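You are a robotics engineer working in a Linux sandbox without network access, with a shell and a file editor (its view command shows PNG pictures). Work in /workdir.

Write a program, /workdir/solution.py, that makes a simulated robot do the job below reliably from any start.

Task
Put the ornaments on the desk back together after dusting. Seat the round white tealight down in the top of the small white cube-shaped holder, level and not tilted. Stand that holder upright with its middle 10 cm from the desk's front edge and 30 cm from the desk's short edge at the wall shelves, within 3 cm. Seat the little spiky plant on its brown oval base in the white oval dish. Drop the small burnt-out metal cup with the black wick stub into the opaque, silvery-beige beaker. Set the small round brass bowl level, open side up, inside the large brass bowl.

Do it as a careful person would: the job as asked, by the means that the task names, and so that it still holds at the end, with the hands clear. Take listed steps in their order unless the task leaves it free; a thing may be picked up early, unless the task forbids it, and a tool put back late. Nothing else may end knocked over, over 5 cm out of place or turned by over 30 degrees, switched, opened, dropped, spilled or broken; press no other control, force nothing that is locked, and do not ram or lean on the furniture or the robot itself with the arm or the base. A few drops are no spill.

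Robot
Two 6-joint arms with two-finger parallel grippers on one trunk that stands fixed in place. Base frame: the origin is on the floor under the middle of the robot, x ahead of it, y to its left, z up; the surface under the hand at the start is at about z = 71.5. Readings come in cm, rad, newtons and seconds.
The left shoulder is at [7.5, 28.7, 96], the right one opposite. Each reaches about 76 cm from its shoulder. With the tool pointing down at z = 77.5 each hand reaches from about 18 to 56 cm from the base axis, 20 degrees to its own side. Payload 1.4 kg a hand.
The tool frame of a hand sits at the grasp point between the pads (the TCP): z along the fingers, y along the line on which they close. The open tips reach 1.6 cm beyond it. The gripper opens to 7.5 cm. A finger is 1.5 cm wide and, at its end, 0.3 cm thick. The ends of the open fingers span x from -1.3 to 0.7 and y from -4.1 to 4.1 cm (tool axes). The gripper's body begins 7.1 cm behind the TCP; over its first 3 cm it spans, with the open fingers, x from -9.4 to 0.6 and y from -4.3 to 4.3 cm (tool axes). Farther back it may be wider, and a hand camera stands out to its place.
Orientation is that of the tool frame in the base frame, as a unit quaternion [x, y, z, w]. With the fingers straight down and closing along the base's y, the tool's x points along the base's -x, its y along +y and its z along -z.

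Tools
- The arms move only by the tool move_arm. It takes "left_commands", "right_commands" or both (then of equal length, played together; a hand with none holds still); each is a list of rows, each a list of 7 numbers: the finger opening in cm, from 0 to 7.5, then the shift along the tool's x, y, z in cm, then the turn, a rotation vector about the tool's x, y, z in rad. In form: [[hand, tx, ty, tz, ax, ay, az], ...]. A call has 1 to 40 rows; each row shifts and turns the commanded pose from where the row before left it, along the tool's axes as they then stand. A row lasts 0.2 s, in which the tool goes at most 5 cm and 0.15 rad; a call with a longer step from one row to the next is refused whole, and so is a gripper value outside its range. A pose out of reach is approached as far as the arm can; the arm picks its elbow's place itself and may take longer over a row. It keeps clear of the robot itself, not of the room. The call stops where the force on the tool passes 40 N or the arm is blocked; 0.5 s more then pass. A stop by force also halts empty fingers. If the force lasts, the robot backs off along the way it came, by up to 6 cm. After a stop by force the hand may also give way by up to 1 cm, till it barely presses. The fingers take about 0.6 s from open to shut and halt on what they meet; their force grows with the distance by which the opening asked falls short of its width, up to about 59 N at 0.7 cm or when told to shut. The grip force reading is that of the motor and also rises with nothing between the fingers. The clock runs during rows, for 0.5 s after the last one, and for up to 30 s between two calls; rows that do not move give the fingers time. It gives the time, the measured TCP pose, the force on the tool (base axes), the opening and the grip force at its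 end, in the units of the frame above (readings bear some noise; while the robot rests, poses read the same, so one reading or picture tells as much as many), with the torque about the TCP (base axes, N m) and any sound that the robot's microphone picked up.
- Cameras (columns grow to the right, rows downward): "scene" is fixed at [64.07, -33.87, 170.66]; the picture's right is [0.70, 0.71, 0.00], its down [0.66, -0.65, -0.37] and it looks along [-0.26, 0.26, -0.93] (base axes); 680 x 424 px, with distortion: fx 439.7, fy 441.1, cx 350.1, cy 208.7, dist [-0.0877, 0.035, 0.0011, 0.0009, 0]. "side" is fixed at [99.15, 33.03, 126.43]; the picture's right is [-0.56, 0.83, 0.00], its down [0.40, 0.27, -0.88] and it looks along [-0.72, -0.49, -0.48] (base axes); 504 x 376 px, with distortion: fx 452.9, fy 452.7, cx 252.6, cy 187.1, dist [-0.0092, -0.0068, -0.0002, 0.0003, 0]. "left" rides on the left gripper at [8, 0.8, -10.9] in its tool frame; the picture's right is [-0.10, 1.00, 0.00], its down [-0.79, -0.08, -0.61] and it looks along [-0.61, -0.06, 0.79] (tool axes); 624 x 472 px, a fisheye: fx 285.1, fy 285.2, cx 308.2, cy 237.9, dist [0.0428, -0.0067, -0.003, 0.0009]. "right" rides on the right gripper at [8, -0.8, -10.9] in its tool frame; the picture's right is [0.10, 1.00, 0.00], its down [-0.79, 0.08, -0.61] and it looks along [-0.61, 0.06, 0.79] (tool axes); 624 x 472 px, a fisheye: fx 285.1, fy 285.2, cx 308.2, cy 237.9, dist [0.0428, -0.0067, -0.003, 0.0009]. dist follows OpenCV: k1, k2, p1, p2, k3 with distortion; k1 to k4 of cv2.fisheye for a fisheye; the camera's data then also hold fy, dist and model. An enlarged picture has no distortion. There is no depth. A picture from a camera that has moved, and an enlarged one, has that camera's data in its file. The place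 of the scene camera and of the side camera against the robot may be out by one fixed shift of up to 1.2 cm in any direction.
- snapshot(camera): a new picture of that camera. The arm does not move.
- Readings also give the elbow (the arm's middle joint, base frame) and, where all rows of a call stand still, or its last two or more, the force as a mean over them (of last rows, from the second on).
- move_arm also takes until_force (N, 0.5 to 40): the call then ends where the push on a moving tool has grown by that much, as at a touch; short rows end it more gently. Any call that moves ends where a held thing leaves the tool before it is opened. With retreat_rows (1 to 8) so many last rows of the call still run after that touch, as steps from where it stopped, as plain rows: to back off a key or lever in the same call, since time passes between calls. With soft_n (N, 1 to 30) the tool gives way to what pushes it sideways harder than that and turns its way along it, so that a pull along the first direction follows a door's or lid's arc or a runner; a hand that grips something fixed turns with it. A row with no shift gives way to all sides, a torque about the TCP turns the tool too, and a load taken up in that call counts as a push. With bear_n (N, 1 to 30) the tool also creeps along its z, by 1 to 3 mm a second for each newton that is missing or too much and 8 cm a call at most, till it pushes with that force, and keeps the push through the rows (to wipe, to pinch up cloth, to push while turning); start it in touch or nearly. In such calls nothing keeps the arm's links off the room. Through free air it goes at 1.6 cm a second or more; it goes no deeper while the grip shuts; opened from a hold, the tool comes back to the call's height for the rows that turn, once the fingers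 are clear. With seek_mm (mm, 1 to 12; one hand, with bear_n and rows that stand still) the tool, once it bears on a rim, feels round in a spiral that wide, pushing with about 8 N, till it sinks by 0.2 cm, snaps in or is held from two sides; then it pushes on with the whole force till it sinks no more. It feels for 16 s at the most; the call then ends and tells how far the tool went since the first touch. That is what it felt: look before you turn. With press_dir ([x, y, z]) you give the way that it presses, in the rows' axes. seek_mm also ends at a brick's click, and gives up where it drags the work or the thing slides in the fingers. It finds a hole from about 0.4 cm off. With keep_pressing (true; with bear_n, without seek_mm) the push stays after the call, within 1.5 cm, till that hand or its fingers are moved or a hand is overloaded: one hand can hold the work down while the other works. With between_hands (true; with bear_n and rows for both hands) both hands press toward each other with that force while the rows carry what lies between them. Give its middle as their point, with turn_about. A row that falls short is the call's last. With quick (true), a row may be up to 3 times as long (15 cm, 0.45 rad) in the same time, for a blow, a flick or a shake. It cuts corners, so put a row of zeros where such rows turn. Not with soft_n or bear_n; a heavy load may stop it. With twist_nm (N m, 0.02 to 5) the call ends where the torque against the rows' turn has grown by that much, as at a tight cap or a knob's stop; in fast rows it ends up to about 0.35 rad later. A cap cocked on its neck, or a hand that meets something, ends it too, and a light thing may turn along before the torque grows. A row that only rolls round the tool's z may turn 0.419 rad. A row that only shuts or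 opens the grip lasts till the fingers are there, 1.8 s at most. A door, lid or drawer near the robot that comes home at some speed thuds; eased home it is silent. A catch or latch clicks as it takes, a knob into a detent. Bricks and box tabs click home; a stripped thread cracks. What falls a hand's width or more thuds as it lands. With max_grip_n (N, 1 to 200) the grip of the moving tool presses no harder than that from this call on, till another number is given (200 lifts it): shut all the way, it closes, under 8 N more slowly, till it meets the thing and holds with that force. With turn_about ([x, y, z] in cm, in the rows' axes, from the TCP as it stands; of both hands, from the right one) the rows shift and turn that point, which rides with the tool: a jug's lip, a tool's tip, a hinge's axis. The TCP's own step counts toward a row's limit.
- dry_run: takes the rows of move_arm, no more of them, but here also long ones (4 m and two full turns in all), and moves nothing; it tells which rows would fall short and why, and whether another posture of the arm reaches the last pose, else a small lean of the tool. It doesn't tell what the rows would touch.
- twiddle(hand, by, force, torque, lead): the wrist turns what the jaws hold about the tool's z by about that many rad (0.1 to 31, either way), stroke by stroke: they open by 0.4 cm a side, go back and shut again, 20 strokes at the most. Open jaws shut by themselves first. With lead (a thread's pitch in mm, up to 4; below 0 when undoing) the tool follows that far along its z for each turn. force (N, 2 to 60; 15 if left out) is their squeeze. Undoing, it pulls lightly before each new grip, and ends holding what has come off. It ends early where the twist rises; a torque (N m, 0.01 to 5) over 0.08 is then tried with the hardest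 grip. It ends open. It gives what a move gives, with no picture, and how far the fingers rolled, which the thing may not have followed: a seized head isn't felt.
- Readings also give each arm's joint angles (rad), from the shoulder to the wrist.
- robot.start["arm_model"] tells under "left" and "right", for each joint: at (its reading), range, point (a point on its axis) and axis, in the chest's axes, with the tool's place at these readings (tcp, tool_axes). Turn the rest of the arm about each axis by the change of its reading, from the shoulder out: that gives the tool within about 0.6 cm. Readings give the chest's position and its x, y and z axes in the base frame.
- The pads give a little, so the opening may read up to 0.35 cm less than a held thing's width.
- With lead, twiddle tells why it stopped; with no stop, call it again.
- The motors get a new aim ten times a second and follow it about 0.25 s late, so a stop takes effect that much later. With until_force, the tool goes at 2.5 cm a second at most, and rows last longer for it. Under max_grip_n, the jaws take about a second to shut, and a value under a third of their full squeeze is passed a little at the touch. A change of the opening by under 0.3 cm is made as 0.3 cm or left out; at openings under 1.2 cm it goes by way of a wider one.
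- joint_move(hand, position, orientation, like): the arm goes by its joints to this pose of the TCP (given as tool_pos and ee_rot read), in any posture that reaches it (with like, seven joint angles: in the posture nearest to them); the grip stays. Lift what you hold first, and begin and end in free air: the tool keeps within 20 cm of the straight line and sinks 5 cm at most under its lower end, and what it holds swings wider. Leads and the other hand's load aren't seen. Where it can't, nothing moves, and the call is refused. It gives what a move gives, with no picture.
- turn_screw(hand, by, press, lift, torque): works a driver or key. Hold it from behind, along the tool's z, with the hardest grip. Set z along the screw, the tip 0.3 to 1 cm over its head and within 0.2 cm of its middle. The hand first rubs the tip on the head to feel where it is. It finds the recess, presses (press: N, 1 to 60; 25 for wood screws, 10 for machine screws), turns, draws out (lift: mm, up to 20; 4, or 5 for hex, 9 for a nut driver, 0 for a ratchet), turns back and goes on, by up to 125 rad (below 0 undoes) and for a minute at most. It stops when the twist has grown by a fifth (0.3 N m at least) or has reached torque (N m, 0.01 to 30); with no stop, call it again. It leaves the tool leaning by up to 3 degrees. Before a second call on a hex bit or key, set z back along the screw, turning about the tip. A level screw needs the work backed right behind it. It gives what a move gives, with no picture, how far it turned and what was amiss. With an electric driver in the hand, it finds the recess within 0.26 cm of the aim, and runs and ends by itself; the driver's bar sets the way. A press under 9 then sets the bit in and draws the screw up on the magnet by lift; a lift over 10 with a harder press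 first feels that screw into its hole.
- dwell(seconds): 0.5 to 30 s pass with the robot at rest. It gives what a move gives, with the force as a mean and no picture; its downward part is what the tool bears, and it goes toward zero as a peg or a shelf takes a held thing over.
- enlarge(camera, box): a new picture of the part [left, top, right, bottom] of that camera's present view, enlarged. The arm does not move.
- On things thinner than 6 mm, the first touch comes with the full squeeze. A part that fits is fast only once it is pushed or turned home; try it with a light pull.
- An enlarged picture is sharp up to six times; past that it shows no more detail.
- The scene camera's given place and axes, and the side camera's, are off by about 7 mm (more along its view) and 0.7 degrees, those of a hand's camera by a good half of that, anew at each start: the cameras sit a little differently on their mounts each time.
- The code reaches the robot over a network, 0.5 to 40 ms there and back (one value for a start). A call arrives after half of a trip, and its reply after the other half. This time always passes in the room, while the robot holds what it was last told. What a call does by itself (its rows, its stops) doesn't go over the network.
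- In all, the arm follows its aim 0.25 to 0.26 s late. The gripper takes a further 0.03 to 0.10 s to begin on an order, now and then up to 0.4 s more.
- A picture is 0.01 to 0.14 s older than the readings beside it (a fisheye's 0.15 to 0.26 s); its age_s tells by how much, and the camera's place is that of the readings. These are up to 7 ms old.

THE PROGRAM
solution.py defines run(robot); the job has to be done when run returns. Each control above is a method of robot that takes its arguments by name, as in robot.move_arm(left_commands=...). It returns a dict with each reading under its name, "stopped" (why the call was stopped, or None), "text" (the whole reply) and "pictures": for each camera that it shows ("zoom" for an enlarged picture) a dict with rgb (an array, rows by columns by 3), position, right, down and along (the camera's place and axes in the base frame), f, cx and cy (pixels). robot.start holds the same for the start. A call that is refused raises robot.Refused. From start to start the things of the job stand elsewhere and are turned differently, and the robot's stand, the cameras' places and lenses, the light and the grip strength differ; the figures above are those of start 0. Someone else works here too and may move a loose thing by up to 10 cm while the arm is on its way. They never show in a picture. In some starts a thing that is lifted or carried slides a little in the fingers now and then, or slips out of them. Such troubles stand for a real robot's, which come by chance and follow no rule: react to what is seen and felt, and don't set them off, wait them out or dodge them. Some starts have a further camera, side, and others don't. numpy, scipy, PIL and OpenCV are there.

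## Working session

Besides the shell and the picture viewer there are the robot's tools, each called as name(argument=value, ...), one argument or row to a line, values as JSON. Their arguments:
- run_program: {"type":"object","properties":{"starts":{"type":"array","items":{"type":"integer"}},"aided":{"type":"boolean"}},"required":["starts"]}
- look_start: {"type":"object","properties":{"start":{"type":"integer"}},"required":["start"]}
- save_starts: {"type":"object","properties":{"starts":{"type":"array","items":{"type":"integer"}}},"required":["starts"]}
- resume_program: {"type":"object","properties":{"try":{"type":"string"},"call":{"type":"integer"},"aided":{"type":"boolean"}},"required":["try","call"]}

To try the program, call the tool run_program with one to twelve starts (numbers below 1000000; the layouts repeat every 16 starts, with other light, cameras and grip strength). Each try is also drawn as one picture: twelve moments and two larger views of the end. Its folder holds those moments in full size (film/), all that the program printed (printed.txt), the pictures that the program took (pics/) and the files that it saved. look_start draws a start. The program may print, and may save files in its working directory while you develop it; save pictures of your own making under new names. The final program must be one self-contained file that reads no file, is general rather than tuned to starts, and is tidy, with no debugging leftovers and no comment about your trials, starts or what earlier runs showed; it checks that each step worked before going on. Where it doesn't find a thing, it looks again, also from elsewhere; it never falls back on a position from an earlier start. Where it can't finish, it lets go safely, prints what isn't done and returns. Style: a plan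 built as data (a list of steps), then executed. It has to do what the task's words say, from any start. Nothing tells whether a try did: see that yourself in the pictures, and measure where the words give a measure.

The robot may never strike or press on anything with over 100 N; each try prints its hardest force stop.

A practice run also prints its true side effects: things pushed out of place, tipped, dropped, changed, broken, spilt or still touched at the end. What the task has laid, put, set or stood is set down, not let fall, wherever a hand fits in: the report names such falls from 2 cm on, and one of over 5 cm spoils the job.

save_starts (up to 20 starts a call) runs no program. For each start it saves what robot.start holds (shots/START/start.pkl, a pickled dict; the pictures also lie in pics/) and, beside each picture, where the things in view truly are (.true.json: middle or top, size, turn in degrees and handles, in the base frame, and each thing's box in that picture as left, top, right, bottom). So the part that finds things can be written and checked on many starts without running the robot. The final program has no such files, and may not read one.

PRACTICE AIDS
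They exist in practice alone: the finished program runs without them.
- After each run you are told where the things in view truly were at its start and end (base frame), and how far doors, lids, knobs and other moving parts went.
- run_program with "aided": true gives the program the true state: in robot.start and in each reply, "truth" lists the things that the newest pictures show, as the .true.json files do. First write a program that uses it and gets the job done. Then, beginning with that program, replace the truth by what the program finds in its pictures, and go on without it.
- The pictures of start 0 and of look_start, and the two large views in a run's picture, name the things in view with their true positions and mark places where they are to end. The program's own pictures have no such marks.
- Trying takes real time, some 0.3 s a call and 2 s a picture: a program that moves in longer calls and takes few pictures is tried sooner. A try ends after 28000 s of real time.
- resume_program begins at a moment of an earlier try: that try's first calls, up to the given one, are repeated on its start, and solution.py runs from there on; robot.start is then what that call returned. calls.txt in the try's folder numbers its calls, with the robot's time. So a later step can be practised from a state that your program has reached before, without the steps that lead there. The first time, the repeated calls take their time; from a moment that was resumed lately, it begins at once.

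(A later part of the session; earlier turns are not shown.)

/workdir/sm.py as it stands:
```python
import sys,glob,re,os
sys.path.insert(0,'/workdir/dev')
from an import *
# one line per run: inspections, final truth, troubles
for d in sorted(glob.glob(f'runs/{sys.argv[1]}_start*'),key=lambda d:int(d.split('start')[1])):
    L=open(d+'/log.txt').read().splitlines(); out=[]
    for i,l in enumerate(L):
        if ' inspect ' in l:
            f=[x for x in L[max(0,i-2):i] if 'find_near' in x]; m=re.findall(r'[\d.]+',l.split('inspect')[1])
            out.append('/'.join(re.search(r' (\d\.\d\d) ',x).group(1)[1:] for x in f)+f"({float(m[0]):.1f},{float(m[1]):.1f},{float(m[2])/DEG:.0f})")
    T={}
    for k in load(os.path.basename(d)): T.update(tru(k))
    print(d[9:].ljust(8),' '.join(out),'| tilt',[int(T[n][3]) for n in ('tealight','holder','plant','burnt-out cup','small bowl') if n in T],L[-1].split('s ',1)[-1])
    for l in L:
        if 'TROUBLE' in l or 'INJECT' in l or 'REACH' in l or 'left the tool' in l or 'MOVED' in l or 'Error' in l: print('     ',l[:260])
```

run_program(
  starts=[76,77,78,79,80,81,82,83,84,85,86,87],
  aided=true,
)

```text
start 76: the program ran to its end; ended at 370 s after 240 calls; force stops 0; side effects: none; picture: runs/018_start76/film.png
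truly, at the start (base frame, cm): tealight middle [36.4, 7.8, 72.3], turned -77.0 degrees; tealight holder top [39.5, -7.9, 75.3], turned 143.0 degrees; tealight holder middle [39.5, -7.9, 74.5], turned 143.0 degrees; desk top [71.5, -40.0, 71.5], turned -90.0 degrees; air plant middle [34.8, 19.1, 77.2], turned -78.0 degrees; white dish top [51.3, 23.1, 72.1], turned 97.0 degrees; spent tealight middle [30.9, -15.6, 72.3], turned 164.0 degrees; candle glass middle [52.5, -2.9, 76.2], turned 87.0 degrees; small metal bowl middle [37.5, -29.0, 74.2], turned -90.0 degrees; metal bowl top [58.0, -29.0, 71.9], turned -90.0 degrees; large metal bowl middle [58.0, -29.0, 75.2], turned -90.0 degrees; oval dish middle [51.3, 23.1, 74.3], turned 97.0 degrees; massage ball middle [66.0, -6.0, 75.2], turned -90.0 degrees
truly, at the end (base frame, cm): tealight middle [38.9, 4.4, 76.1], turned 127.0 degrees; tealight holder top [38.8, 4.4, 75.3], turned -150.0 degrees; tealight holder middle [38.8, 4.4, 74.5], turned -150.0 degrees; desk top [71.5, -40.0, 71.5], turned -90.0 degrees; air plant middle [50.9, 22.4, 77.8], turned -86.0 degrees; white dish top [51.3, 23.1, 72.1], turned 97.0 degrees; spent tealight middle [52.3, -3.1, 73.1], turned -122.0 degrees; candle glass middle [52.5, -2.9, 76.2], turned 87.0 degrees; small metal bowl middle [58.7, -29.1, 74.6], turned -29.0 degrees; metal bowl top [58.0, -29.0, 71.9], turned -90.0 degrees; timer dial middle [40.4, -81.6, 75.9], turned to 0.0 degrees (shut 0.0, open 270.0)
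truly, parts that move: timer dial turns from 0 (shut) to 270 (open) degrees: 0 at the start, 0 to 0 on the way, 0 at the end
All done.

start 77: the program ran to its end; ended at 389 s after 263 calls; force stops 0; side effects: none; picture: runs/018_start77/film.png
truly, at the start (base frame, cm): tealight middle [43.8, -4.3, 72.3], turned 103.0 degrees; tealight holder top [37.3, 6.5, 75.3], turned 90.0 degrees; tealight holder middle [37.3, 6.5, 74.5], turned 90.0 degrees; desk top [76.5, -35.0, 71.5], turned -90.0 degrees; air plant middle [42.0, 27.2, 77.2], turned -141.0 degrees; white dish top [55.0, 20.0, 72.1], turned -90.0 degrees; spent tealight middle [36.6, -3.3, 72.3], turned -5.0 degrees; candle glass middle [56.1, 1.0, 76.2], turned -76.0 degrees; small metal bowl middle [42.5, -24.0, 74.2], turned -90.0 degrees; metal bowl top [63.0, -24.0, 71.9], turned -90.0 degrees; oval dish middle [55.0, 20.0, 74.3], turned -90.0 degrees; large metal bowl middle [63.0, -24.0, 75.2], turned -90.0 degrees
truly, at the end (base frame, cm): tealight middle [44.7, 9.8, 76.1], turned 59.0 degrees; tealight holder top [44.5, 9.7, 75.3], turned 62.0 degrees; tealight holder middle [44.5, 9.7, 74.5], turned 62.0 degrees; desk top [76.5, -35.0, 71.5], turned -90.0 degrees; air plant middle [44.0, 22.5, 77.2], turned -136.0 degrees; white dish top [55.0, 20.0, 72.1], turned -90.0 degrees; spent tealight middle [56.0, 1.2, 73.1], turned -35.0 degrees; candle glass middle [56.1, 1.0, 76.2], turned -76.0 degrees; small metal bowl middle [63.8, -23.9, 74.6], turned -45.0 degrees; metal bowl top [63.0, -24.0, 71.9], turned -90.0 degrees; timer dial middle [45.4, -76.6, 75.9], turned to 0.0 degrees (shut 0.0, open 270.0)
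truly, parts that move: timer dial turns from 0 (shut) to 270 (open) degrees: 0 at the start, 0 to 0 on the way, 0 at the end
Setback: no hand has room and reach for the plant
Setback: no hand has room and reach for the plant
Setback: no hand has room and reach for the plant
Setback: no hand has room and reach for the plant
Setback: no hand has room and reach for the plant
Setback: no hand has room and reach for the plant
Setback: no hand has room and reach for the plant
Setback: no hand has room and reach for the plant
Not done: seat the plant in the oval dish

start 78: the program ran to its end; ended at 391 s after 264 calls; force stops 0; side effects: none; picture: runs/018_start78/film.png
truly, at the start (base frame, cm): tealight middle [31.0, 6.5, 72.3], turned 2.0 degrees; tealight holder top [29.9, -2.8, 75.3], turned 62.0 degrees; tealight holder middle [29.9, -2.8, 74.5], turned 62.0 degrees; air plant middle [32.3, 32.0, 77.2], turned 135.0 degrees; white dish top [45.0, 20.0, 72.1], turned -90.0 degrees; spent tealight middle [28.4, -11.5, 72.3], turned 2.0 degrees; candle glass middle [39.7, -5.2, 76.2], turned 92.0 degrees; small metal bowl middle [29.6, -33.0, 74.2], turned -89.0 degrees; metal bowl top [53.0, -24.0, 71.9], turned -90.0 degrees; oval dish middle [45.0, 20.0, 74.3], turned -90.0 degrees; large metal bowl middle [53.0, -24.0, 75.2], turned -90.0 degrees; massage ball middle [61.0, 7.0, 75.2], turned -90.0 degrees; massage ball middle [61.0, -1.0, 75.2], turned -90.0 degrees; ball tray middle [61.0, 3.0, 73.0], turned -90.0 degrees; dumbbell middle [64.0, 20.0, 74.1], turned 5.0 degrees; dumbbell middle [63.0, 30.0, 74.1], turned -6.0 degrees
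truly, at the end (base frame, cm): tealight middle [34.5, 9.7, 76.1], turned 175.0 degrees; tealight holder top [34.6, 9.8, 75.3], turned 61.0 degrees; tealight holder middle [34.6, 9.8, 74.5], turned 61.0 degrees; desk top [66.5, -35.0, 71.5], turned -90.0 degrees; air plant middle [45.2, 19.7, 77.8], turned -89.0 degrees; spent tealight middle [42.3, -11.7, 73.1], turned -148.0 degrees; candle glass middle [42.2, -11.6, 76.2], turned 96.0 degrees; small metal bowl middle [53.9, -23.9, 74.6], turned -132.0 degrees; metal bowl top [53.0, -24.0, 71.9], turned -90.0 degrees; timer dial middle [35.4, -76.6, 75.9], turned to 0.0 degrees (shut 0.0, open 270.0); stretch timer middle [35.0, -80.0, 73.3], turned -90.0 degrees; start key middle [33.7, -84.5, 75.1], slid to -0.0 (shut 0.0, open 0.2)
truly, parts that move: timer dial turns from 0 (shut) to 270 (open) degrees: 0 at the start, 0 to 0 on the way, 0 at the end; start key slides from 0 (shut) to 2 (open) mm: -0 at the start, -0 to -0 on the way, -0 at the end
All done.

start 79: the program ran to its end; ended at 742 s after 492 calls; force stops 0; side effects: metal bowl was dropped, not set down; picture: runs/018_start79/film.png
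truly, at the start (base frame, cm): tealight middle [43.0, 12.4, 72.3], turned -98.0 degrees; tealight holder top [41.8, 1.8, 75.3], turned 22.0 degrees; tealight holder middle [41.8, 1.8, 74.5], turned 22.0 degrees; desk top [76.5, -35.0, 71.5], turned -90.0 degrees; air plant middle [38.9, 28.7, 77.2], turned 53.0 degrees; white dish top [55.9, 14.2, 72.1], turned 93.0 degrees; spent tealight middle [45.4, -7.4, 72.3], turned 14.0 degrees; candle glass middle [54.7, -4.7, 76.2], turned 109.0 degrees; small metal bowl middle [41.8, -22.0, 74.2], turned -75.0 degrees; metal bowl top [63.0, -24.0, 71.9], turned -90.0 degrees; oval dish middle [55.9, 14.2, 74.3], turned 93.0 degrees
truly, at the end (base frame, cm): tealight middle [44.5, 6.0, 76.1], turned -22.0 degrees; tealight holder top [44.5, 6.0, 75.3], turned 121.0 degrees; tealight holder middle [44.5, 6.0, 74.5], turned 121.0 degrees; desk top [76.5, -35.0, 71.5], turned -90.0 degrees; air plant middle [56.2, 14.0, 77.8], turned -78.0 degrees; white dish top [55.9, 14.2, 72.1], turned 93.0 degrees; spent tealight middle [54.5, -4.8, 73.1], turned 36.0 degrees; candle glass middle [54.7, -4.7, 76.2], turned 109.0 degrees; small metal bowl middle [27.0, -55.9, 2.7], turned -49.0 degrees; metal bowl top [63.0, -24.0, 71.9], turned -90.0 degrees; timer dial middle [45.4, -76.6, 75.9], turned to 0.0 degrees (shut 0.0, open 270.0)
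truly, parts that move: timer dial turns from 0 (shut) to 270 (open) degrees: 0 at the start, 0 to 0 on the way, 0 at the end; left pedal turns from 0 (shut) to 360 (open) degrees: -0 at the start, -0 to -0 on the way, -0 at the end; start key slides from 0 (shut) to 2 (open) mm: -0 at the start, -0 to -0 on the way, -0 at the end
Setback: the right arm stopped on its way (stopped in row 7 (right hand): the held thing left the t
Setback: the right hand's view does not match the map
Setback: the small bowl is not found
Setback: the right hand's view does not match the map
Setback: the small bowl is not found
Setback: the small bowl is still missing
Setback: the small bowl is still missing
Setback: the small bowl is still missing
Not done: set the small bowl in the large bowl

start 80: the program ran to its end; ended at 390 s after 245 calls; force stops 0; side effects: none; picture: runs/018_start80/film.png
truly, at the start (base frame, cm): tealight middle [51.4, 0.8, 72.3], turned 65.0 degrees; tealight holder top [33.1, -0.3, 75.3], turned -137.0 degrees; tealight holder middle [33.1, -0.3, 74.5], turned -137.0 degrees; desk top [71.5, -40.0, 71.5], turned -90.0 degrees; air plant middle [33.7, 16.9, 77.2], turned -164.0 degrees; white dish top [50.0, 15.0, 72.1], turned -90.0 degrees; spent tealight middle [34.6, -14.8, 72.3], turned 110.0 degrees; candle glass middle [48.0, -10.8, 76.2], turned 127.0 degrees; small metal bowl middle [35.4, -41.9, 74.2], turned -177.0 degrees; metal bowl top [58.0, -29.0, 71.9], turned -90.0 degrees; large metal bowl middle [58.0, -29.0, 75.2], turned -90.0 degrees; oval dish middle [50.0, 15.0, 74.3], turned -90.0 degrees
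truly, at the end (base frame, cm): tealight middle [39.4, 5.2, 76.1], turned -39.0 degrees; tealight holder top [39.2, 5.3, 75.3], turned 45.0 degrees; tealight holder middle [39.2, 5.3, 74.5], turned 45.0 degrees; desk top [71.5, -40.0, 71.5], turned -90.0 degrees; air plant middle [50.0, 14.7, 77.8], turned -90.0 degrees; spent tealight middle [48.0, -10.8, 73.1], turned -79.0 degrees; candle glass middle [48.0, -10.8, 76.2], turned 127.0 degrees; small metal bowl middle [59.4, -28.8, 74.6], turned -112.0 degrees; metal bowl top [58.0, -29.0, 71.9], turned -90.0 degrees; timer dial middle [40.4, -81.6, 75.9], turned to 0.0 degrees (shut 0.0, open 270.0)
truly, parts that move: timer dial turns from 0 (shut) to 270 (open) degrees: 0 at the start, 0 to 0 on the way, 0 at the end
All done.

start 81: the program ran to its end; ended at 420 s after 277 calls; force stops 0; side effects: none; picture: runs/018_start81/film.png
truly, at the start (base frame, cm): tealight middle [59.3, -3.3, 72.3], turned -123.0 degrees; tealight holder top [37.7, -1.6, 75.3], turned 68.0 degrees; tealight holder middle [37.7, -1.6, 74.5], turned 68.0 degrees; desk top [76.5, -40.0, 71.5], turned -90.0 degrees; air plant middle [39.0, 22.5, 77.2], turned -160.0 degrees; white dish top [54.8, 21.9, 72.1], turned 71.0 degrees; spent tealight middle [42.6, -11.4, 72.3], turned 75.0 degrees; candle glass middle [55.7, -12.1, 76.2], turned 172.0 degrees; small metal bowl middle [39.7, -27.5, 74.2], turned -180.0 degrees; metal bowl top [63.0, -29.0, 71.9], turned -90.0 degrees; oval dish middle [54.8, 21.9, 74.3], turned 71.0 degrees; large metal bowl middle [63.0, -29.0, 75.2], turned -90.0 degrees
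truly, at the end (base frame, cm): tealight middle [44.3, 5.1, 76.1], turned -103.0 degrees; tealight holder top [44.2, 5.0, 75.3], turned 46.0 degrees; tealight holder middle [44.2, 5.0, 74.5], turned 46.0 degrees; desk top [76.5, -40.0, 71.5], turned -90.0 degrees; air plant middle [55.0, 22.0, 77.8], turned 67.0 degrees; spent tealight middle [50.6, -11.1, 73.1], turned 112.0 degrees; candle glass middle [50.8, -11.0, 76.2], turned 174.0 degrees; small metal bowl middle [63.7, -29.0, 74.6], turned -123.0 degrees; metal bowl top [63.0, -29.0, 71.9], turned -90.0 degrees
Setback: the beaker is not where it was
All done.

start 82: the program ran to its end; ended at 583 s after 382 calls; force stops 0; side effects: none; picture: runs/018_start82/film.png
truly, at the start (base frame, cm): tealight middle [42.0, -10.5, 72.3], turned 64.0 degrees; tealight holder top [39.6, -3.7, 75.3], turned 178.0 degrees; tealight holder middle [39.6, -3.7, 74.5], turned 178.0 degrees; desk top [71.5, -35.0, 71.5], turned -90.0 degrees; air plant middle [33.4, 30.6, 77.2], turned 90.0 degrees; white dish top [51.3, 12.9, 72.1], turned 92.0 degrees; spent tealight middle [35.6, -12.5, 72.3], turned -100.0 degrees; candle glass middle [54.1, -3.8, 76.2], turned 7.0 degrees; small metal bowl middle [36.5, -33.0, 74.2], turned 6.0 degrees; metal bowl top [58.0, -24.0, 71.9], turned -90.0 degrees; oval dish middle [51.3, 12.9, 74.3], turned 92.0 degrees; large metal bowl middle [58.0, -24.0, 75.2], turned -90.0 degrees
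truly, at the end (base frame, cm): tealight middle [39.3, 9.4, 76.1], turned 76.0 degrees; tealight holder top [39.4, 9.4, 75.3], turned -90.0 degrees; tealight holder middle [39.4, 9.4, 74.5], turned -90.0 degrees; desk top [71.5, -35.0, 71.5], turned -90.0 degrees; air plant middle [52.6, 15.2, 77.3], turned -113.0 degrees; white dish top [51.2, 12.9, 72.1], turned 93.0 degrees; spent tealight middle [54.1, -3.9, 73.1], turned -26.0 degrees; candle glass middle [54.1, -3.8, 76.2], turned 7.0 degrees; small metal bowl middle [58.9, -24.1, 74.6], turned 34.0 degrees; metal bowl top [58.0, -24.0, 71.9], turned -90.0 degrees; timer dial middle [40.4, -76.6, 75.9], turned to 0.0 degrees (shut 0.0, open 270.0); stretch timer middle [40.0, -80.0, 73.3], turned -90.0 degrees; start key middle [38.7, -84.5, 75.1], slid to -0.0 (shut 0.0, open 0.2)
truly, parts that move: timer dial turns from 0 (shut) to 270 (open) degrees: 0 at the start, 0 to 0 on the way, 0 at the end; start key slides from 0 (shut) to 2 (open) mm: -0 at the start, -0 to -0 on the way, -0 at the end
Setback: the hand stays 2.0 cm from its aim
Setback: no hand has room and reach for the plant
Setback: no hand has room and reach for the plant
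Setback: no hand has room and reach for the plant
Setback: no hand has room and reach for the plant
Setback: no hand has room and reach for the plant
Setback: no hand has room and reach for the plant
Setback: the plant is not where it was
Setback: the plant is not where it was
Setback: no hand has room and reach for the plant
Not done: seat the plant in the oval dish

start 83: the program ran to its end; ended at 413 s after 259 calls; force stops 0; side effects: none; picture: runs/018_start83/film.png
truly, at the start (base frame, cm): tealight middle [32.1, 4.7, 72.3], turned -150.0 degrees; tealight holder top [37.1, -4.9, 75.3], turned -97.0 degrees; tealight holder middle [37.1, -4.9, 74.5], turned -97.0 degrees; air plant middle [36.8, 20.9, 77.2], turned 154.0 degrees; white dish top [50.0, 20.0, 72.1], turned -90.0 degrees; spent tealight middle [31.1, -11.4, 72.3], turned -161.0 degrees; candle glass middle [49.9, -3.0, 76.2], turned -80.0 degrees; small metal bowl middle [35.2, -23.5, 74.2], turned -84.0 degrees; metal bowl top [58.0, -24.0, 71.9], turned -90.0 degrees; oval dish middle [50.0, 20.0, 74.3], turned -90.0 degrees; large metal bowl middle [58.0, -24.0, 75.2], turned -90.0 degrees; massage ball middle [66.0, 7.0, 75.2], turned -90.0 degrees
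truly, at the end (base frame, cm): tealight middle [39.6, 9.8, 76.1], turned -15.0 degrees; tealight holder top [39.4, 9.8, 75.3], turned -119.0 degrees; tealight holder middle [39.4, 9.8, 74.5], turned -119.0 degrees; desk top [71.5, -35.0, 71.5], turned -90.0 degrees; air plant middle [50.3, 19.8, 77.8], turned -88.0 degrees; spent tealight middle [49.7, -3.0, 73.1], turned -64.0 degrees; candle glass middle [49.9, -3.0, 76.2], turned -80.0 degrees; small metal bowl middle [58.9, -23.9, 74.6], turned -29.0 degrees; metal bowl top [58.0, -24.0, 71.9], turned -90.0 degrees; timer dial middle [40.4, -76.6, 75.9], turned to 0.0 degrees (shut 0.0, open 270.0); stretch timer middle [40.0, -80.0, 73.3], turned -90.0 degrees; start key middle [38.7, -84.5, 75.1], slid to -0.0 (shut 0.0, open 0.2)
truly, parts that move: timer dial turns from 0 (shut) to 270 (open) degrees: 0 at the start, 0 to 0 on the way, 0 at the end; start key slides from 0 (shut) to 2 (open) mm: -0 at the start, -0 to -0 on the way, -0 at the end
All done.

start 84: the program ran to its end; ended at 1057 s after 684 calls; force stops 0; side effects: none; picture: runs/018_start84/film.png
truly, at the start (base frame, cm): tealight middle [53.2, 9.7, 72.3], turned 179.0 degrees; tealight holder top [40.4, 4.1, 75.3], turned -3.0 degrees; tealight holder middle [40.4, 4.1, 74.5], turned -3.0 degrees; desk top [71.5, -30.0, 71.5], turned -90.0 degrees; air plant middle [35.2, 28.4, 77.2], turned -17.0 degrees; white dish top [49.6, 29.4, 72.1], turned -98.0 degrees; spent tealight middle [37.9, -3.2, 72.3], turned -2.0 degrees; candle glass middle [50.5, -1.0, 76.2], turned -87.0 degrees; small metal bowl middle [35.6, -18.6, 74.2], turned -175.0 degrees; metal bowl top [57.8, -18.1, 71.9], turned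 178.0 degrees; oval dish middle [49.6, 29.4, 74.3], turned -98.0 degrees; large metal bowl middle [57.8, -18.1, 75.2], turned 178.0 degrees; massage ball middle [66.0, 12.0, 75.2], turned -90.0 degrees
truly, at the end (base frame, cm): tealight middle [38.6, 15.2, 76.1], turned 144.0 degrees; tealight holder top [38.8, 15.3, 75.3], turned 0.0 degrees; tealight holder middle [38.8, 15.3, 74.5], turned 0.0 degrees; desk top [71.5, -30.0, 71.5], turned -90.0 degrees; air plant middle [47.9, 30.6, 77.7], turned 46.0 degrees; spent tealight middle [37.9, -3.2, 72.3], turned -2.0 degrees; candle glass middle [50.5, -1.0, 76.2], turned -87.0 degrees; small metal bowl middle [35.6, -18.6, 74.2], turned -175.0 degrees; metal bowl top [57.8, -18.1, 71.9], turned 178.0 degrees; timer dial middle [40.4, -71.6, 75.9], turned to 0.0 degrees (shut 0.0, open 270.0); stretch timer middle [40.0, -75.0, 73.3], turned -90.0 degrees; start key middle [38.7, -79.5, 75.1], slid to -0.0 (shut 0.0, open 0.2)
truly, parts that move: timer dial turns from 0 (shut) to 270 (open) degrees: 0 at the start, 0 to 0 on the way, 0 at the end; start key slides from 0 (shut) to 2 (open) mm: -0 at the start, -0 to -0 on the way, -0 at the end
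Setback: the plant is not where it was
Setback: the left arm stopped on its way (out of reach)
Setback: the left arm stopped on its way (out of reach)
Setback: the left arm stopped on its way (out of reach)
Setback: the left arm stopped on its way (out of reach)
Setback: the left arm stopped on its way (out of reach)
Setback: the left arm stopped on its way (out of reach)
Setback: the left arm stopped on its way (out of reach)
Setback: the left arm stopped on its way (out of reach)
Setback: the left arm stopped on its way (out of reach)
Setback: the left arm stopped on its way (out of reach)
Setback: the left arm stopped on its way (out of reach)
Setback: the left arm stopped on its way (out of reach)
Setback: the left arm stopped on its way (out of reach)
Setback: the left arm stopped on its way (out of reach)
Setback: the left arm stopped on its way (out of reach)
Setback: the left arm stopped on its way (out of reach)
Setback: the left arm stopped on its way (out of reach)
Not done: seat the plant in the oval dish; drop the burnt-out cup into the beaker; set the small bowl in the large bowl

start 85: the program ran to its end; ended at 354 s after 218 calls; force stops 0; side effects: none; picture: runs/018_start85/film.png
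truly, at the start (base frame, cm): tealight middle [46.3, 10.5, 72.3], turned 78.0 degrees; tealight holder top [33.5, -1.5, 75.3], turned -16.0 degrees; tealight holder middle [33.5, -1.5, 74.5], turned -16.0 degrees; air plant middle [32.0, 30.0, 77.2], turned 105.0 degrees; white dish top [44.4, 25.0, 72.1], turned -80.0 degrees; spent tealight middle [31.8, -9.5, 72.3], turned -116.0 degrees; candle glass middle [44.6, -2.1, 76.2], turned -37.0 degrees; small metal bowl middle [33.5, -30.5, 74.2], turned 89.0 degrees; metal bowl top [53.0, -24.0, 71.9], turned -90.0 degrees; oval dish middle [44.4, 25.0, 74.3], turned -80.0 degrees; large metal bowl middle [53.0, -24.0, 75.2], turned -90.0 degrees; massage ball middle [61.0, -1.0, 75.2], turned -90.0 degrees; massage ball middle [61.0, 7.0, 75.2], turned -90.0 degrees; dumbbell middle [64.0, 20.0, 74.1], turned 5.0 degrees; ball tray middle [61.0, 3.0, 73.0], turned -90.0 degrees; dumbbell middle [63.0, 30.0, 74.1], turned -6.0 degrees
truly, at the end (base frame, cm): tealight middle [34.0, 10.6, 76.1], turned 78.0 degrees; tealight holder top [33.9, 10.5, 75.3], turned 46.0 degrees; tealight holder middle [33.9, 10.5, 74.5], turned 46.0 degrees; desk top [66.5, -35.0, 71.5], turned -90.0 degrees; air plant middle [44.2, 25.1, 77.8], turned 99.0 degrees; spent tealight middle [44.6, -2.1, 73.1], turned -48.0 degrees; candle glass middle [44.6, -2.1, 76.2], turned -37.0 degrees; small metal bowl middle [53.5, -24.0, 74.6], turned 53.0 degrees; metal bowl top [53.0, -24.0, 71.9], turned -90.0 degrees; timer dial middle [35.4, -76.6, 75.9], turned to 0.0 degrees (shut 0.0, open 270.0); stretch timer middle [35.0, -80.0, 73.3], turned -90.0 degrees; start key middle [33.7, -84.5, 75.1], slid to -0.0 (shut 0.0, open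 0.2)
truly, parts that move: timer dial turns from 0 (shut) to 270 (open) degrees: 0 at the start, 0 to 0 on the way, 0 at the end; start key slides from 0 (shut) to 2 (open) mm: -0 at the start, -0 to -0 on the way, -0 at the end
All done.

start 86: the program ran to its end; ended at 468 s after 293 calls; force stops 0; side effects: none; picture: runs/018_start86/film.png
truly, at the start (base frame, cm): tealight middle [42.6, 4.3, 72.3], turned -41.0 degrees; tealight holder top [28.7, -1.8, 75.3], turned 63.0 degrees; tealight holder middle [28.7, -1.8, 74.5], turned 63.0 degrees; desk top [66.5, -35.0, 71.5], turned -90.0 degrees; air plant middle [29.3, 23.0, 77.2], turned -104.0 degrees; white dish top [43.9, 27.8, 72.1], turned 87.0 degrees; spent tealight middle [34.3, -8.9, 72.3], turned 109.0 degrees; candle glass middle [43.0, -7.1, 76.2], turned -170.0 degrees; small metal bowl middle [30.2, -30.1, 74.2], turned 86.0 degrees; metal bowl top [53.0, -24.0, 71.9], turned -90.0 degrees; oval dish middle [43.9, 27.8, 74.3], turned 87.0 degrees; large metal bowl middle [53.0, -24.0, 75.2], turned -90.0 degrees; massage ball middle [61.0, 7.0, 75.2], turned -90.0 degrees; massage ball middle [61.0, -1.0, 75.2], turned -90.0 degrees; dumbbell middle [64.0, 20.0, 74.1], turned 5.0 degrees; ball tray middle [61.0, 3.0, 73.0], turned -90.0 degrees
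truly, at the end (base frame, cm): tealight middle [34.2, 9.9, 76.1], turned 118.0 degrees; tealight holder top [34.0, 9.9, 75.3], turned 76.0 degrees; tealight holder middle [34.0, 9.9, 74.5], turned 76.0 degrees; desk top [66.5, -35.0, 71.5], turned -90.0 degrees; air plant middle [44.1, 28.0, 77.8], turned 84.0 degrees; white dish top [43.9, 27.8, 72.1], turned 87.0 degrees; spent tealight middle [43.2, -7.1, 73.1], turned -108.0 degrees; candle glass middle [43.0, -7.1, 76.2], turned -170.0 degrees; small metal bowl middle [53.5, -24.0, 74.6], turned 135.0 degrees; metal bowl top [53.0, -24.0, 71.9], turned -91.0 degrees; timer dial middle [35.4, -76.6, 75.9], turned to 0.0 degrees (shut 0.0, open 270.0); stretch timer middle [35.0, -80.0, 73.3], turned -90.0 degrees; oval dish middle [43.9, 27.8, 74.3], turned 87.0 degrees; start key middle [33.7, -84.5, 75.1], slid to -0.0 (shut 0.0, open 0.2)
truly, parts that move: timer dial turns from 0 (shut) to 270 (open) degrees: 0 at the start, 0 to 0 on the way, 0 at the end; start key slides from 0 (shut) to 2 (open) mm: -0 at the start, -0 to -0 on the way, -0 at the end
Setback: the burnt-out cup is not where it was
All done.

start 87: the program ran to its end; ended at 363 s after 231 calls; force stops 0; side effects: none; picture: runs/018_start87/film.png
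truly, at the start (base frame, cm): tealight middle [53.8, 6.3, 72.3], turned 7.0 degrees; tealight holder top [31.7, 10.6, 75.3], turned -52.0 degrees; tealight holder middle [31.7, 10.6, 74.5], turned -52.0 degrees; air plant middle [35.5, 34.0, 77.2], turned -152.0 degrees; white dish top [50.0, 20.0, 72.1], turned -90.0 degrees; spent tealight middle [31.9, -10.0, 72.3], turned -108.0 degrees; candle glass middle [48.0, -3.3, 76.2], turned -128.0 degrees; small metal bowl middle [36.4, -30.9, 74.2], turned -162.0 degrees; metal bowl top [58.0, -24.0, 71.9], turned -90.0 degrees; oval dish middle [50.0, 20.0, 74.3], turned -90.0 degrees; large metal bowl middle [58.0, -24.0, 75.2], turned -90.0 degrees
truly, at the end (base frame, cm): tealight middle [38.8, 10.0, 76.1], turned 149.0 degrees; tealight holder top [39.0, 10.0, 75.3], turned 150.0 degrees; tealight holder middle [39.0, 10.0, 74.5], turned 150.0 degrees; desk top [71.5, -35.0, 71.5], turned -90.0 degrees; air plant middle [50.0, 19.7, 77.8], turned -90.0 degrees; spent tealight middle [47.9, -3.2, 73.1], turned -33.0 degrees; candle glass middle [48.0, -3.3, 76.2], turned -128.0 degrees; small metal bowl middle [58.9, -24.1, 74.6], turned -106.0 degrees; metal bowl top [58.0, -24.0, 71.9], turned -90.0 degrees; timer dial middle [40.4, -76.6, 75.9], turned to 0.0 degrees (shut 0.0, open 270.0); stretch timer middle [40.0, -80.0, 73.3], turned -90.0 degrees
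truly, parts that move: timer dial turns from 0 (shut) to 270 (open) degrees: 0 at the start, 0 to 0 on the way, 0 at the end
All done.
```

```bash
cd /workdir; python sm.py 018 | cut -c1-230 | awk '!s[substr($0,15)]++' | head -70
```

```text
start76  .99(0.1,0.3,1) .81/.99(0.4,0.0,0) .50(0.7,0.2,3) .95(0.1,0.2,2) .98(0.6,0.1,1) | tilt [0, 0, 0, 0, 0] real 1021.61 cpu 103.17
start77  .00(0.1,0.1,1) .73/.95(0.4,0.0,0) .96(0.2,0.2,1) .98(0.7,0.1,1) | tilt [0, 0, 0, 0, 0] real 1141.23 cpu 144.60
      #113 183s MOVED the plant was moved
      #113 183s TROUBLE no hand has room and reach for the plant
start78  .93(0.2,0.2,2) .59/.92(0.4,0.0,0) .56(0.1,0.3,2) .99(0.3,0.2,1) .99(0.8,0.0,1) | tilt [0, 0, 0, 0, 0] real 1092.97 cpu 105.20
start79  .99(0.2,0.2,1) .69/.99(0.5,0.0,0) .59(0.3,0.1,1) .97(0.1,0.2,1) | tilt [0, 0, 0, 0, 0] real 2016.22 cpu 178.80
         m228 r n=9 g=0.0 d=[-0.87 -2.92 -8.47] pos=[35.9, -16.26, 88.03] F=[0.1, -0.8, -0.6] gap=0.0 gf=42.4 stopped in row 7 (right hand): the held thing left the tool; the commanded pose is now the measured one  
      #228 351s TROUBLE the right arm stopped on its way (stopped in row 7 (right hand): the held thing left the tool; the commanded pose is now the measured one)
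      #274 423s TROUBLE the right hand's view does not match the map
         m276 r n=9 g=7.5 d=[-0.14  0.04 -5.5 ] pos=[42.74, -56.49, 94.32] F=[-10.4, 9.4, -4.0] gap=7.51 gf=0.1  REACH ['row 5 (row 5: joint 4 at its end (1 is at the shoulder); short by 0.7 cm and 0.0 rad)'][-0.7, 0.888, 0.0, 0.6
      #340 534s TROUBLE the small bowl is not found
         m342 l n=9 g=7.5 d=[ 0.7   0.17 -5.45] pos=[52.29, 31.19, 97.48] F=[-6.2, -0.8, -2.6] gap=7.45 gf=0.1  REACH ['row 5 (row 5: joint 4 at its end (1 is at the shoulder); short by 1.2 cm and 0.0 rad)'][-0.145, 0.735, 0.0, 0.
         m388 r n=9 g=7.5 d=[-0.12  0.04 -5.5 ] pos=[42.74, -56.54, 94.47] F=[-6.6, 5.1, -3.1] gap=7.51 gf=0.0  REACH ['row 5 (row 5: joint 4 at its end (1 is at the shoulder); short by 0.8 cm and 0.0 rad)'][-0.702, 0.885, 0.0, 0.
         m454 l n=9 g=7.5 d=[ 0.54  0.17 -5.47] pos=[51.97, 30.72, 97.53] F=[3.2, 0.9, 1.2] gap=7.45 gf=0.2  REACH ['row 5 (row 5: joint 4 at its end (1 is at the shoulder); short by 1.1 cm and 0.0 rad)'][-0.124, 0.716, 0.0, 0.88,
      #465 724s TROUBLE the small bowl is still missing
start80  .96(0.1,0.2,1) .75/.98(0.5,0.0,0) .61(0.2,0.3,2) .97(0.1,0.1,1) .98(1.4,0.0,6) | tilt [0, 0, 0, 0, 1] real 1118.94 cpu 106.79
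start81  .98(0.1,0.1,1) .73/.99(0.3,0.0,0) .58(0.1,0.0,0) .99(0.1,0.1,1) .99(0.6,0.1,1) | tilt [0, 0, 0, 0, 0] real 1179.15 cpu 112.39
      #19 38s TROUBLE the beaker is not where it was
start82  .98(0.2,0.3,1) .74/.93(0.5,0.0,0) .89(0.2,0.1,1) .98(1.0,0.0,3) | tilt [0, 0, 57, 0, 0] real 1602.00 cpu 180.60
      #142 242s TROUBLE the hand stays 2.0 cm from its aim
         m144 l n=6 g=0.0 d=[ 0.7  -0.75 -5.28] pos=[49.53, 13.58, 80.74] F=[0.2, 0.5, 0.7] gap=1.96 gf=0.1 stopped in row 5 (left hand): the held thing left the tool; the commanded pose is now the measured one  
      #260 404s TROUBLE the plant is not where it was
start83  .91(0.4,0.2,2) .70/.95(0.4,0.0,0) .60(0.2,0.3,2) .98(0.2,0.2,1) .99(0.7,0.1,1) | tilt [0, 0, 0, 0, 0] real 1169.51 cpu 105.27
start84  .99(0.2,0.2,1) .69/.99(0.2,0.0,0) | tilt [0, 0, 50, 0, 0] real 2265.23 cpu 247.25
         m165 l n=9 g=7.5 d=[ 1.08 -0.06 -5.39] pos=[50.63, 34.16, 93.66] F=[-4.9, -1.8, -0.9] gap=7.49 gf=0.0  REACH ['row 5 (row 5: joint 4 at its end (1 is at the shoulder); short by 1.1 cm and 0.0 rad)'][-0.279, 0.867, 0.0, 0.
         m188 l n=39 g=7.5 d=[ -3.38 -21.72   3.31] pos=[48.71, 30.67, 90.79] F=[-11.3, 3.1, -1.8] gap=7.49 gf=0.0  REACH ['row 9 (row 9: joint 4 at its end (1 is at the shoulder); short by 0.3 cm and 0.052 rad)'][0.136, 0.916, 0.
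         m190 l n=33 g=7.5 d=[  0.76 -21.16   4.38] pos=[48.42, 30.43, 90.71] F=[-2.9, 1.2, 0.9] gap=7.49 gf=0.1  REACH ['row 3 (row 3: joint 4 at its end (1 is at the shoulder); short by 0.3 cm and 0.052 rad)'][0.138, 0.918, 0.0,
         m192 l n=33 g=7.5 d=[  1.09 -21.02   4.29] pos=[48.02, 30.29, 90.51] F=[-1.7, 1.1, 0.5] gap=7.49 gf=0.1  REACH ['row 3 (row 3: joint 4 at its end (1 is at the shoulder); short by 0.3 cm and 0.052 rad)'][0.138, 0.918, 0.0,
      #193 311s TROUBLE the left arm stopped on its way (out of reach)
         m195 l n=9 g=7.5 d=[ 1.34  0.1  -5.33] pos=[47.88, 30.36, 90.42] F=[9.2, -1.2, 1.4] gap=7.49 gf=0.1  REACH ['row 1 (row 1: joint 4 at its end (1 is at the shoulder); short by 0.9 cm and 0.0 rad)'][0.138, 0.915, 0.0, 0.866
         m218 l n=39 g=7.5 d=[ -3.58 -21.7    3.7 ] pos=[49.1, 30.98, 91.28] F=[-8.2, 2.0, -1.6] gap=7.49 gf=0.0  REACH ['row 8 (row 8: joint 4 at its end (1 is at the shoulder); short by 0.3 cm and 0.052 rad)'][0.138, 0.906, 0.0,
         m220 l n=34 g=7.5 d=[  0.45 -21.29   4.78] pos=[48.81, 30.77, 91.14] F=[-5.2, 1.1, 0.5] gap=7.49 gf=0.1  REACH ['row 3 (row 3: joint 4 at its end (1 is at the shoulder); short by 0.3 cm and 0.052 rad)'][0.138, 0.908, 0.0,
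         m222 l n=33 g=7.5 d=[  0.56 -21.26   4.59] pos=[48.4, 30.6, 90.95] F=[4.7, -0.4, 1.1] gap=7.49 gf=0.1  REACH ['row 3 (row 3: joint 4 at its end (1 is at the shoulder); short by 0.3 cm and 0.052 rad)'][0.138, 0.906, 0.0, 0
         m225 l n=9 g=7.5 d=[ 1.35  0.11 -5.33] pos=[48.28, 30.66, 90.87] F=[8.9, -1.8, 2.4] gap=7.49 gf=0.0  REACH ['row 1 (row 1: joint 4 at its end (1 is at the shoulder); short by 0.8 cm and 0.0 rad)'][0.138, 0.906, 0.0, 0.866
         m248 l n=39 g=7.5 d=[ -3.57 -21.77   3.54] pos=[48.66, 30.69, 91.09] F=[1.9, -0.3, 1.6] gap=7.49 gf=0.0  REACH ['row 9 (row 9: joint 4 at its end (1 is at the shoulder); short by 0.3 cm and 0.052 rad)'][0.138, 0.904, 0.0,
         m250 l n=33 g=7.5 d=[  0.66 -21.28   4.53] pos=[48.22, 30.51, 90.87] F=[-4.2, 1.7, -0.8] gap=7.49 gf=0.1  REACH ['row 3 (row 3: joint 4 at its end (1 is at the shoulder); short by 0.3 cm and 0.052 rad)'][0.14, 0.909, 0.0,
         m252 l n=33 g=7.5 d=[  0.9  -21.21   4.36] pos=[47.81, 30.32, 90.48] F=[1.6, -1.4, 1.2] gap=7.49 gf=0.1  REACH ['row 3 (row 3: joint 4 at its end (1 is at the shoulder); short by 0.3 cm and 0.052 rad)'][0.14, 0.908, 0.0, 
         m255 l n=9 g=7.5 d=[ 1.32  0.1  -5.34] pos=[47.75, 30.31, 90.52] F=[3.3, 0.5, 0.5] gap=7.49 gf=0.2  REACH ['row 1 (row 1: joint 4 at its end (1 is at the shoulder); short by 0.8 cm and 0.0 rad)'][0.14, 0.908, 0.0, 0.878, 
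         m278 l n=39 g=7.5 d=[ -3.52 -21.74   3.76] pos=[48.86, 30.79, 91.11] F=[-1.7, 0.7, 0.0] gap=7.49 gf=0.1  REACH ['row 9 (row 9: joint 4 at its end (1 is at the shoulder); short by 0.5 cm and 0.122 rad)'][0.14, 0.911, 0.0, 
         m280 l n=33 g=7.5 d=[  0.64 -21.27   4.62] pos=[48.51, 30.5, 91.05] F=[-2.4, 0.5, 0.7] gap=7.49 gf=0.2  REACH ['row 3 (row 3: joint 4 at its end (1 is at the shoulder); short by 0.3 cm and 0.052 rad)'][0.141, 0.911, 0.0, 
         m282 l n=33 g=7.5 d=[  0.95 -21.12   4.58] pos=[48.14, 30.32, 90.9] F=[-5.3, 0.9, 0.2] gap=7.49 gf=0.0  REACH ['row 3 (row 3: joint 4 at its end (1 is at the shoulder); short by 0.3 cm and 0.052 rad)'][0.141, 0.911, 0.0, 
         m285 l n=9 g=7.5 d=[ 1.33  0.12 -5.33] pos=[47.87, 30.4, 90.52] F=[5.2, -1.0, -0.1] gap=7.49 gf=0.0  REACH ['row 1 (row 1: joint 4 at its end (1 is at the shoulder); short by 0.8 cm and 0.0 rad)'][0.14, 0.908, 0.0, 0.874,
         m308 l n=39 g=7.5 d=[ -3.56 -21.77   3.75] pos=[49.03, 30.99, 91.39] F=[-7.8, 1.6, -0.9] gap=7.49 gf=0.0  REACH ['row 8 (row 8: joint 4 at its end (1 is at the shoulder); short by 0.3 cm and 0.052 rad)'][0.138, 0.897, 0.0
         m310 l n=34 g=7.5 d=[  0.41 -21.33   4.89] pos=[48.77, 30.75, 91.24] F=[2.7, 0.3, 1.4] gap=7.49 gf=0.1  REACH ['row 3 (row 3: joint 4 at its end (1 is at the shoulder); short by 0.3 cm and 0.052 rad)'][0.14, 0.901, 0.0, 0
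         m312 l n=33 g=7.5 d=[  0.49 -21.28   4.69] pos=[48.4, 30.53, 91.13] F=[4.4, 0.1, 1.7] gap=7.49 gf=0.1  REACH ['row 3 (row 3: joint 4 at its end (1 is at the shoulder); short by 0.3 cm and 0.052 rad)'][0.14, 0.901, 0.0, 0.
         m315 l n=9 g=7.5 d=[ 1.33  0.1  -5.33] pos=[48.27, 30.55, 91.19] F=[5.8, -0.8, 0.5] gap=7.49 gf=0.0  REACH ['row 1 (row 1: joint 4 at its end (1 is at the shoulder); short by 0.8 cm and 0.0 rad)'][0.14, 0.901, 0.0, 0.859,
         m338 l n=39 g=7.5 d=[ -3.45 -21.71   3.84] pos=[48.68, 30.75, 91.28] F=[6.0, 0.2, 1.8] gap=7.49 gf=0.2  REACH ['row 9 (row 9: joint 4 at its end (1 is at the shoulder); short by 0.3 cm and 0.052 rad)'][0.136, 0.899, 0.0, 
         m340 l n=33 g=7.5 d=[  0.69 -21.29   4.67] pos=[48.28, 30.52, 91.02] F=[-3.4, 1.0, 0.0] gap=7.49 gf=0.1  REACH ['row 3 (row 3: joint 4 at its end (1 is at the shoulder); short by 0.3 cm and 0.052 rad)'][0.138, 0.902, 0.0,
         m342 l n=33 g=7.5 d=[  0.98 -21.17   4.48] pos=[47.96, 30.29, 90.91] F=[2.6, -0.1, 0.8] gap=7.49 gf=0.0  REACH ['row 3 (row 3: joint 4 at its end (1 is at the shoulder); short by 0.3 cm and 0.052 rad)'][0.138, 0.902, 0.0,
         m345 l n=9 g=7.5 d=[ 1.28  0.12 -5.34] pos=[47.82, 30.32, 90.94] F=[-0.6, 1.1, 0.1] gap=7.49 gf=0.1  REACH ['row 1 (row 1: joint 4 at its end (1 is at the shoulder); short by 0.8 cm and 0.0 rad)'][0.138, 0.902, 0.0, 0.867
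         m368 l n=39 g=7.5 d=[ -3.54 -21.75   3.65] pos=[49.07, 30.97, 91.19] F=[-6.8, 1.3, -0.4] gap=7.49 gf=0.0  REACH ['row 8 (row 8: joint 4 at its end (1 is at the shoulder); short by 0.3 cm and 0.052 rad)'][0.136, 0.908, 0.0
         m370 l n=34 g=7.5 d=[  0.47 -21.24   4.83] pos=[48.79, 30.71, 91.04] F=[5.9, 0.3, 2.0] gap=7.49 gf=0.1  REACH ['row 3 (row 3: joint 4 at its end (1 is at the shoulder); short by 0.3 cm and 0.052 rad)'][0.138, 0.906, 0.0, 
         m372 l n=33 g=7.5 d=[  0.57 -21.2    4.57] pos=[48.45, 30.44, 90.95] F=[-1.8, 0.4, 0.6] gap=7.49 gf=0.0  REACH ['row 3 (row 3: joint 4 at its end (1 is at the shoulder); short by 0.3 cm and 0.07 rad)'][0.14, 0.909, 0.0, 0
         m375 l n=9 g=7.5 d=[ 1.33  0.1  -5.33] pos=[48.39, 30.49, 90.94] F=[-7.6, 0.5, -0.9] gap=7.49 gf=0.0  REACH ['row 1 (row 1: joint 4 at its end (1 is at the shoulder); short by 1.0 cm and 0.0 rad)'][0.138, 0.909, 0.0, 0.85
         m398 l n=39 g=7.5 d=[ -3.5  -21.76   3.8 ] pos=[48.54, 30.65, 91.1] F=[0.0, 0.8, 0.7] gap=7.49 gf=0.0  REACH ['row 9 (row 9: joint 4 at its end (1 is at the shoulder); short by 0.3 cm and 0.052 rad)'][0.14, 0.901, 0.0, 0.
         m400 l n=33 g=7.5 d=[  0.67 -21.2    4.59] pos=[48.21, 30.53, 91.04] F=[-6.3, 0.3, -0.5] gap=7.49 gf=0.1  REACH ['row 3 (row 3: joint 4 at its end (1 is at the shoulder); short by 0.3 cm and 0.052 rad)'][0.138, 0.901, 0.0
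         m402 l n=33 g=7.5 d=[  0.89 -21.16   4.44] pos=[47.66, 30.35, 90.59] F=[-8.2, 1.3, -1.1] gap=7.49 gf=0.1  REACH ['row 3 (row 3: joint 4 at its end (1 is at the shoulder); short by 0.3 cm and 0.052 rad)'][0.136, 0.906, 0.0
         m405 l n=9 g=7.5 d=[ 1.34  0.1  -5.33] pos=[47.55, 30.35, 90.71] F=[0.7, -0.3, -0.6] gap=7.49 gf=0.1  REACH ['row 1 (row 1: joint 4 at its end (1 is at the shoulder); short by 0.8 cm and 0.0 rad)'][0.138, 0.906, 0.0, 0.87
         m428 l n=39 g=7.5 d=[ -3.49 -21.77   3.6 ] pos=[48.75, 30.87, 90.98] F=[0.4, 0.5, 0.3] gap=7.49 gf=0.1  REACH ['row 9 (row 9: joint 4 at its end (1 is at the shoulder); short by 0.6 cm and 0.122 rad)'][0.136, 0.909, 0.0, 
         m430 l n=33 g=7.5 d=[  0.58 -21.36   4.51] pos=[48.5, 30.63, 90.85] F=[0.4, 0.0, -0.3] gap=7.49 gf=0.1  REACH ['row 3 (row 3: joint 4 at its end (1 is at the shoulder); short by 0.3 cm and 0.07 rad)'][0.138, 0.909, 0.0, 0
         m432 l n=33 g=7.5 d=[  0.93 -21.23   4.37] pos=[48.11, 30.33, 90.73] F=[-4.4, 0.9, -0.3] gap=7.49 gf=0.1  REACH ['row 3 (row 3: joint 4 at its end (1 is at the shoulder); short by 0.3 cm and 0.052 rad)'][0.138, 0.909, 0.0
         m435 l n=9 g=7.5 d=[ 1.32  0.11 -5.34] pos=[47.97, 30.29, 90.74] F=[-7.3, 2.0, -1.1] gap=7.49 gf=0.0  REACH ['row 1 (row 1: joint 4 at its end (1 is at the shoulder); short by 0.9 cm and 0.0 rad)'][0.14, 0.909, 0.0, 0.86,
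         m458 l n=39 g=7.5 d=[ -3.6  -21.73   3.86] pos=[49.0, 31.02, 91.33] F=[-6.4, 1.6, -1.6] gap=7.49 gf=0.0  REACH ['row 8 (row 8: joint 4 at its end (1 is at the shoulder); short by 0.3 cm and 0.052 rad)'][0.136, 0.895, 0.0,
         m460 l n=34 g=7.5 d=[  0.48 -21.29   4.85] pos=[48.67, 30.73, 91.21] F=[-2.8, 1.4, 0.5] gap=7.49 gf=0.0  REACH ['row 3 (row 3: joint 4 at its end (1 is at the shoulder); short by 0.3 cm and 0.052 rad)'][0.138, 0.899, 0.0,
         m462 l n=33 g=7.5 d=[  0.53 -21.2    4.68] pos=[48.36, 30.54, 91.08] F=[-3.2, 1.3, -0.5] gap=7.49 gf=0.1  REACH ['row 3 (row 3: joint 4 at its end (1 is at the shoulder); short by 0.3 cm and 0.07 rad)'][0.14, 0.902, 0.0, 
         m465 l n=9 g=7.5 d=[ 1.34  0.1  -5.33] pos=[48.13, 30.67, 90.89] F=[1.2, -1.6, 0.3] gap=7.49 gf=0.1  REACH ['row 1 (row 1: joint 4 at its end (1 is at the shoulder); short by 0.8 cm and 0.0 rad)'][0.136, 0.899, 0.0, 0.874
         m488 l n=39 g=7.5 d=[ -3.63 -21.75   3.75] pos=[48.67, 30.85, 91.24] F=[-2.2, 0.9, -0.5] gap=7.49 gf=0.0  REACH ['row 9 (row 9: joint 4 at its end (1 is at the shoulder); short by 0.3 cm and 0.052 rad)'][0.134, 0.902, 0.0
         m490 l n=33 g=7.5 d=[  0.65 -21.36   4.68] pos=[48.39, 30.59, 91.19] F=[0.1, 0.5, 0.7] gap=7.49 gf=0.0  REACH ['row 3 (row 3: joint 4 at its end (1 is at the shoulder); short by 0.3 cm and 0.052 rad)'][0.138, 0.901, 0.0, 
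         m492 l n=33 g=7.5 d=[  0.92 -21.23   4.6 ] pos=[47.93, 30.38, 90.92] F=[-8.5, 1.4, -2.0] gap=7.49 gf=0.1  REACH ['row 3 (row 3: joint 4 at its end (1 is at the shoulder); short by 0.3 cm and 0.052 rad)'][0.136, 0.904, 0.0
         m495 l n=9 g=7.5 d=[ 1.31  0.12 -5.34] pos=[47.81, 30.37, 90.95] F=[-1.8, 0.8, -0.1] gap=7.49 gf=0.1  REACH ['row 1 (row 1: joint 4 at its end (1 is at the shoulder); short by 0.8 cm and 0.0 rad)'][0.138, 0.902, 0.0, 0.86
```

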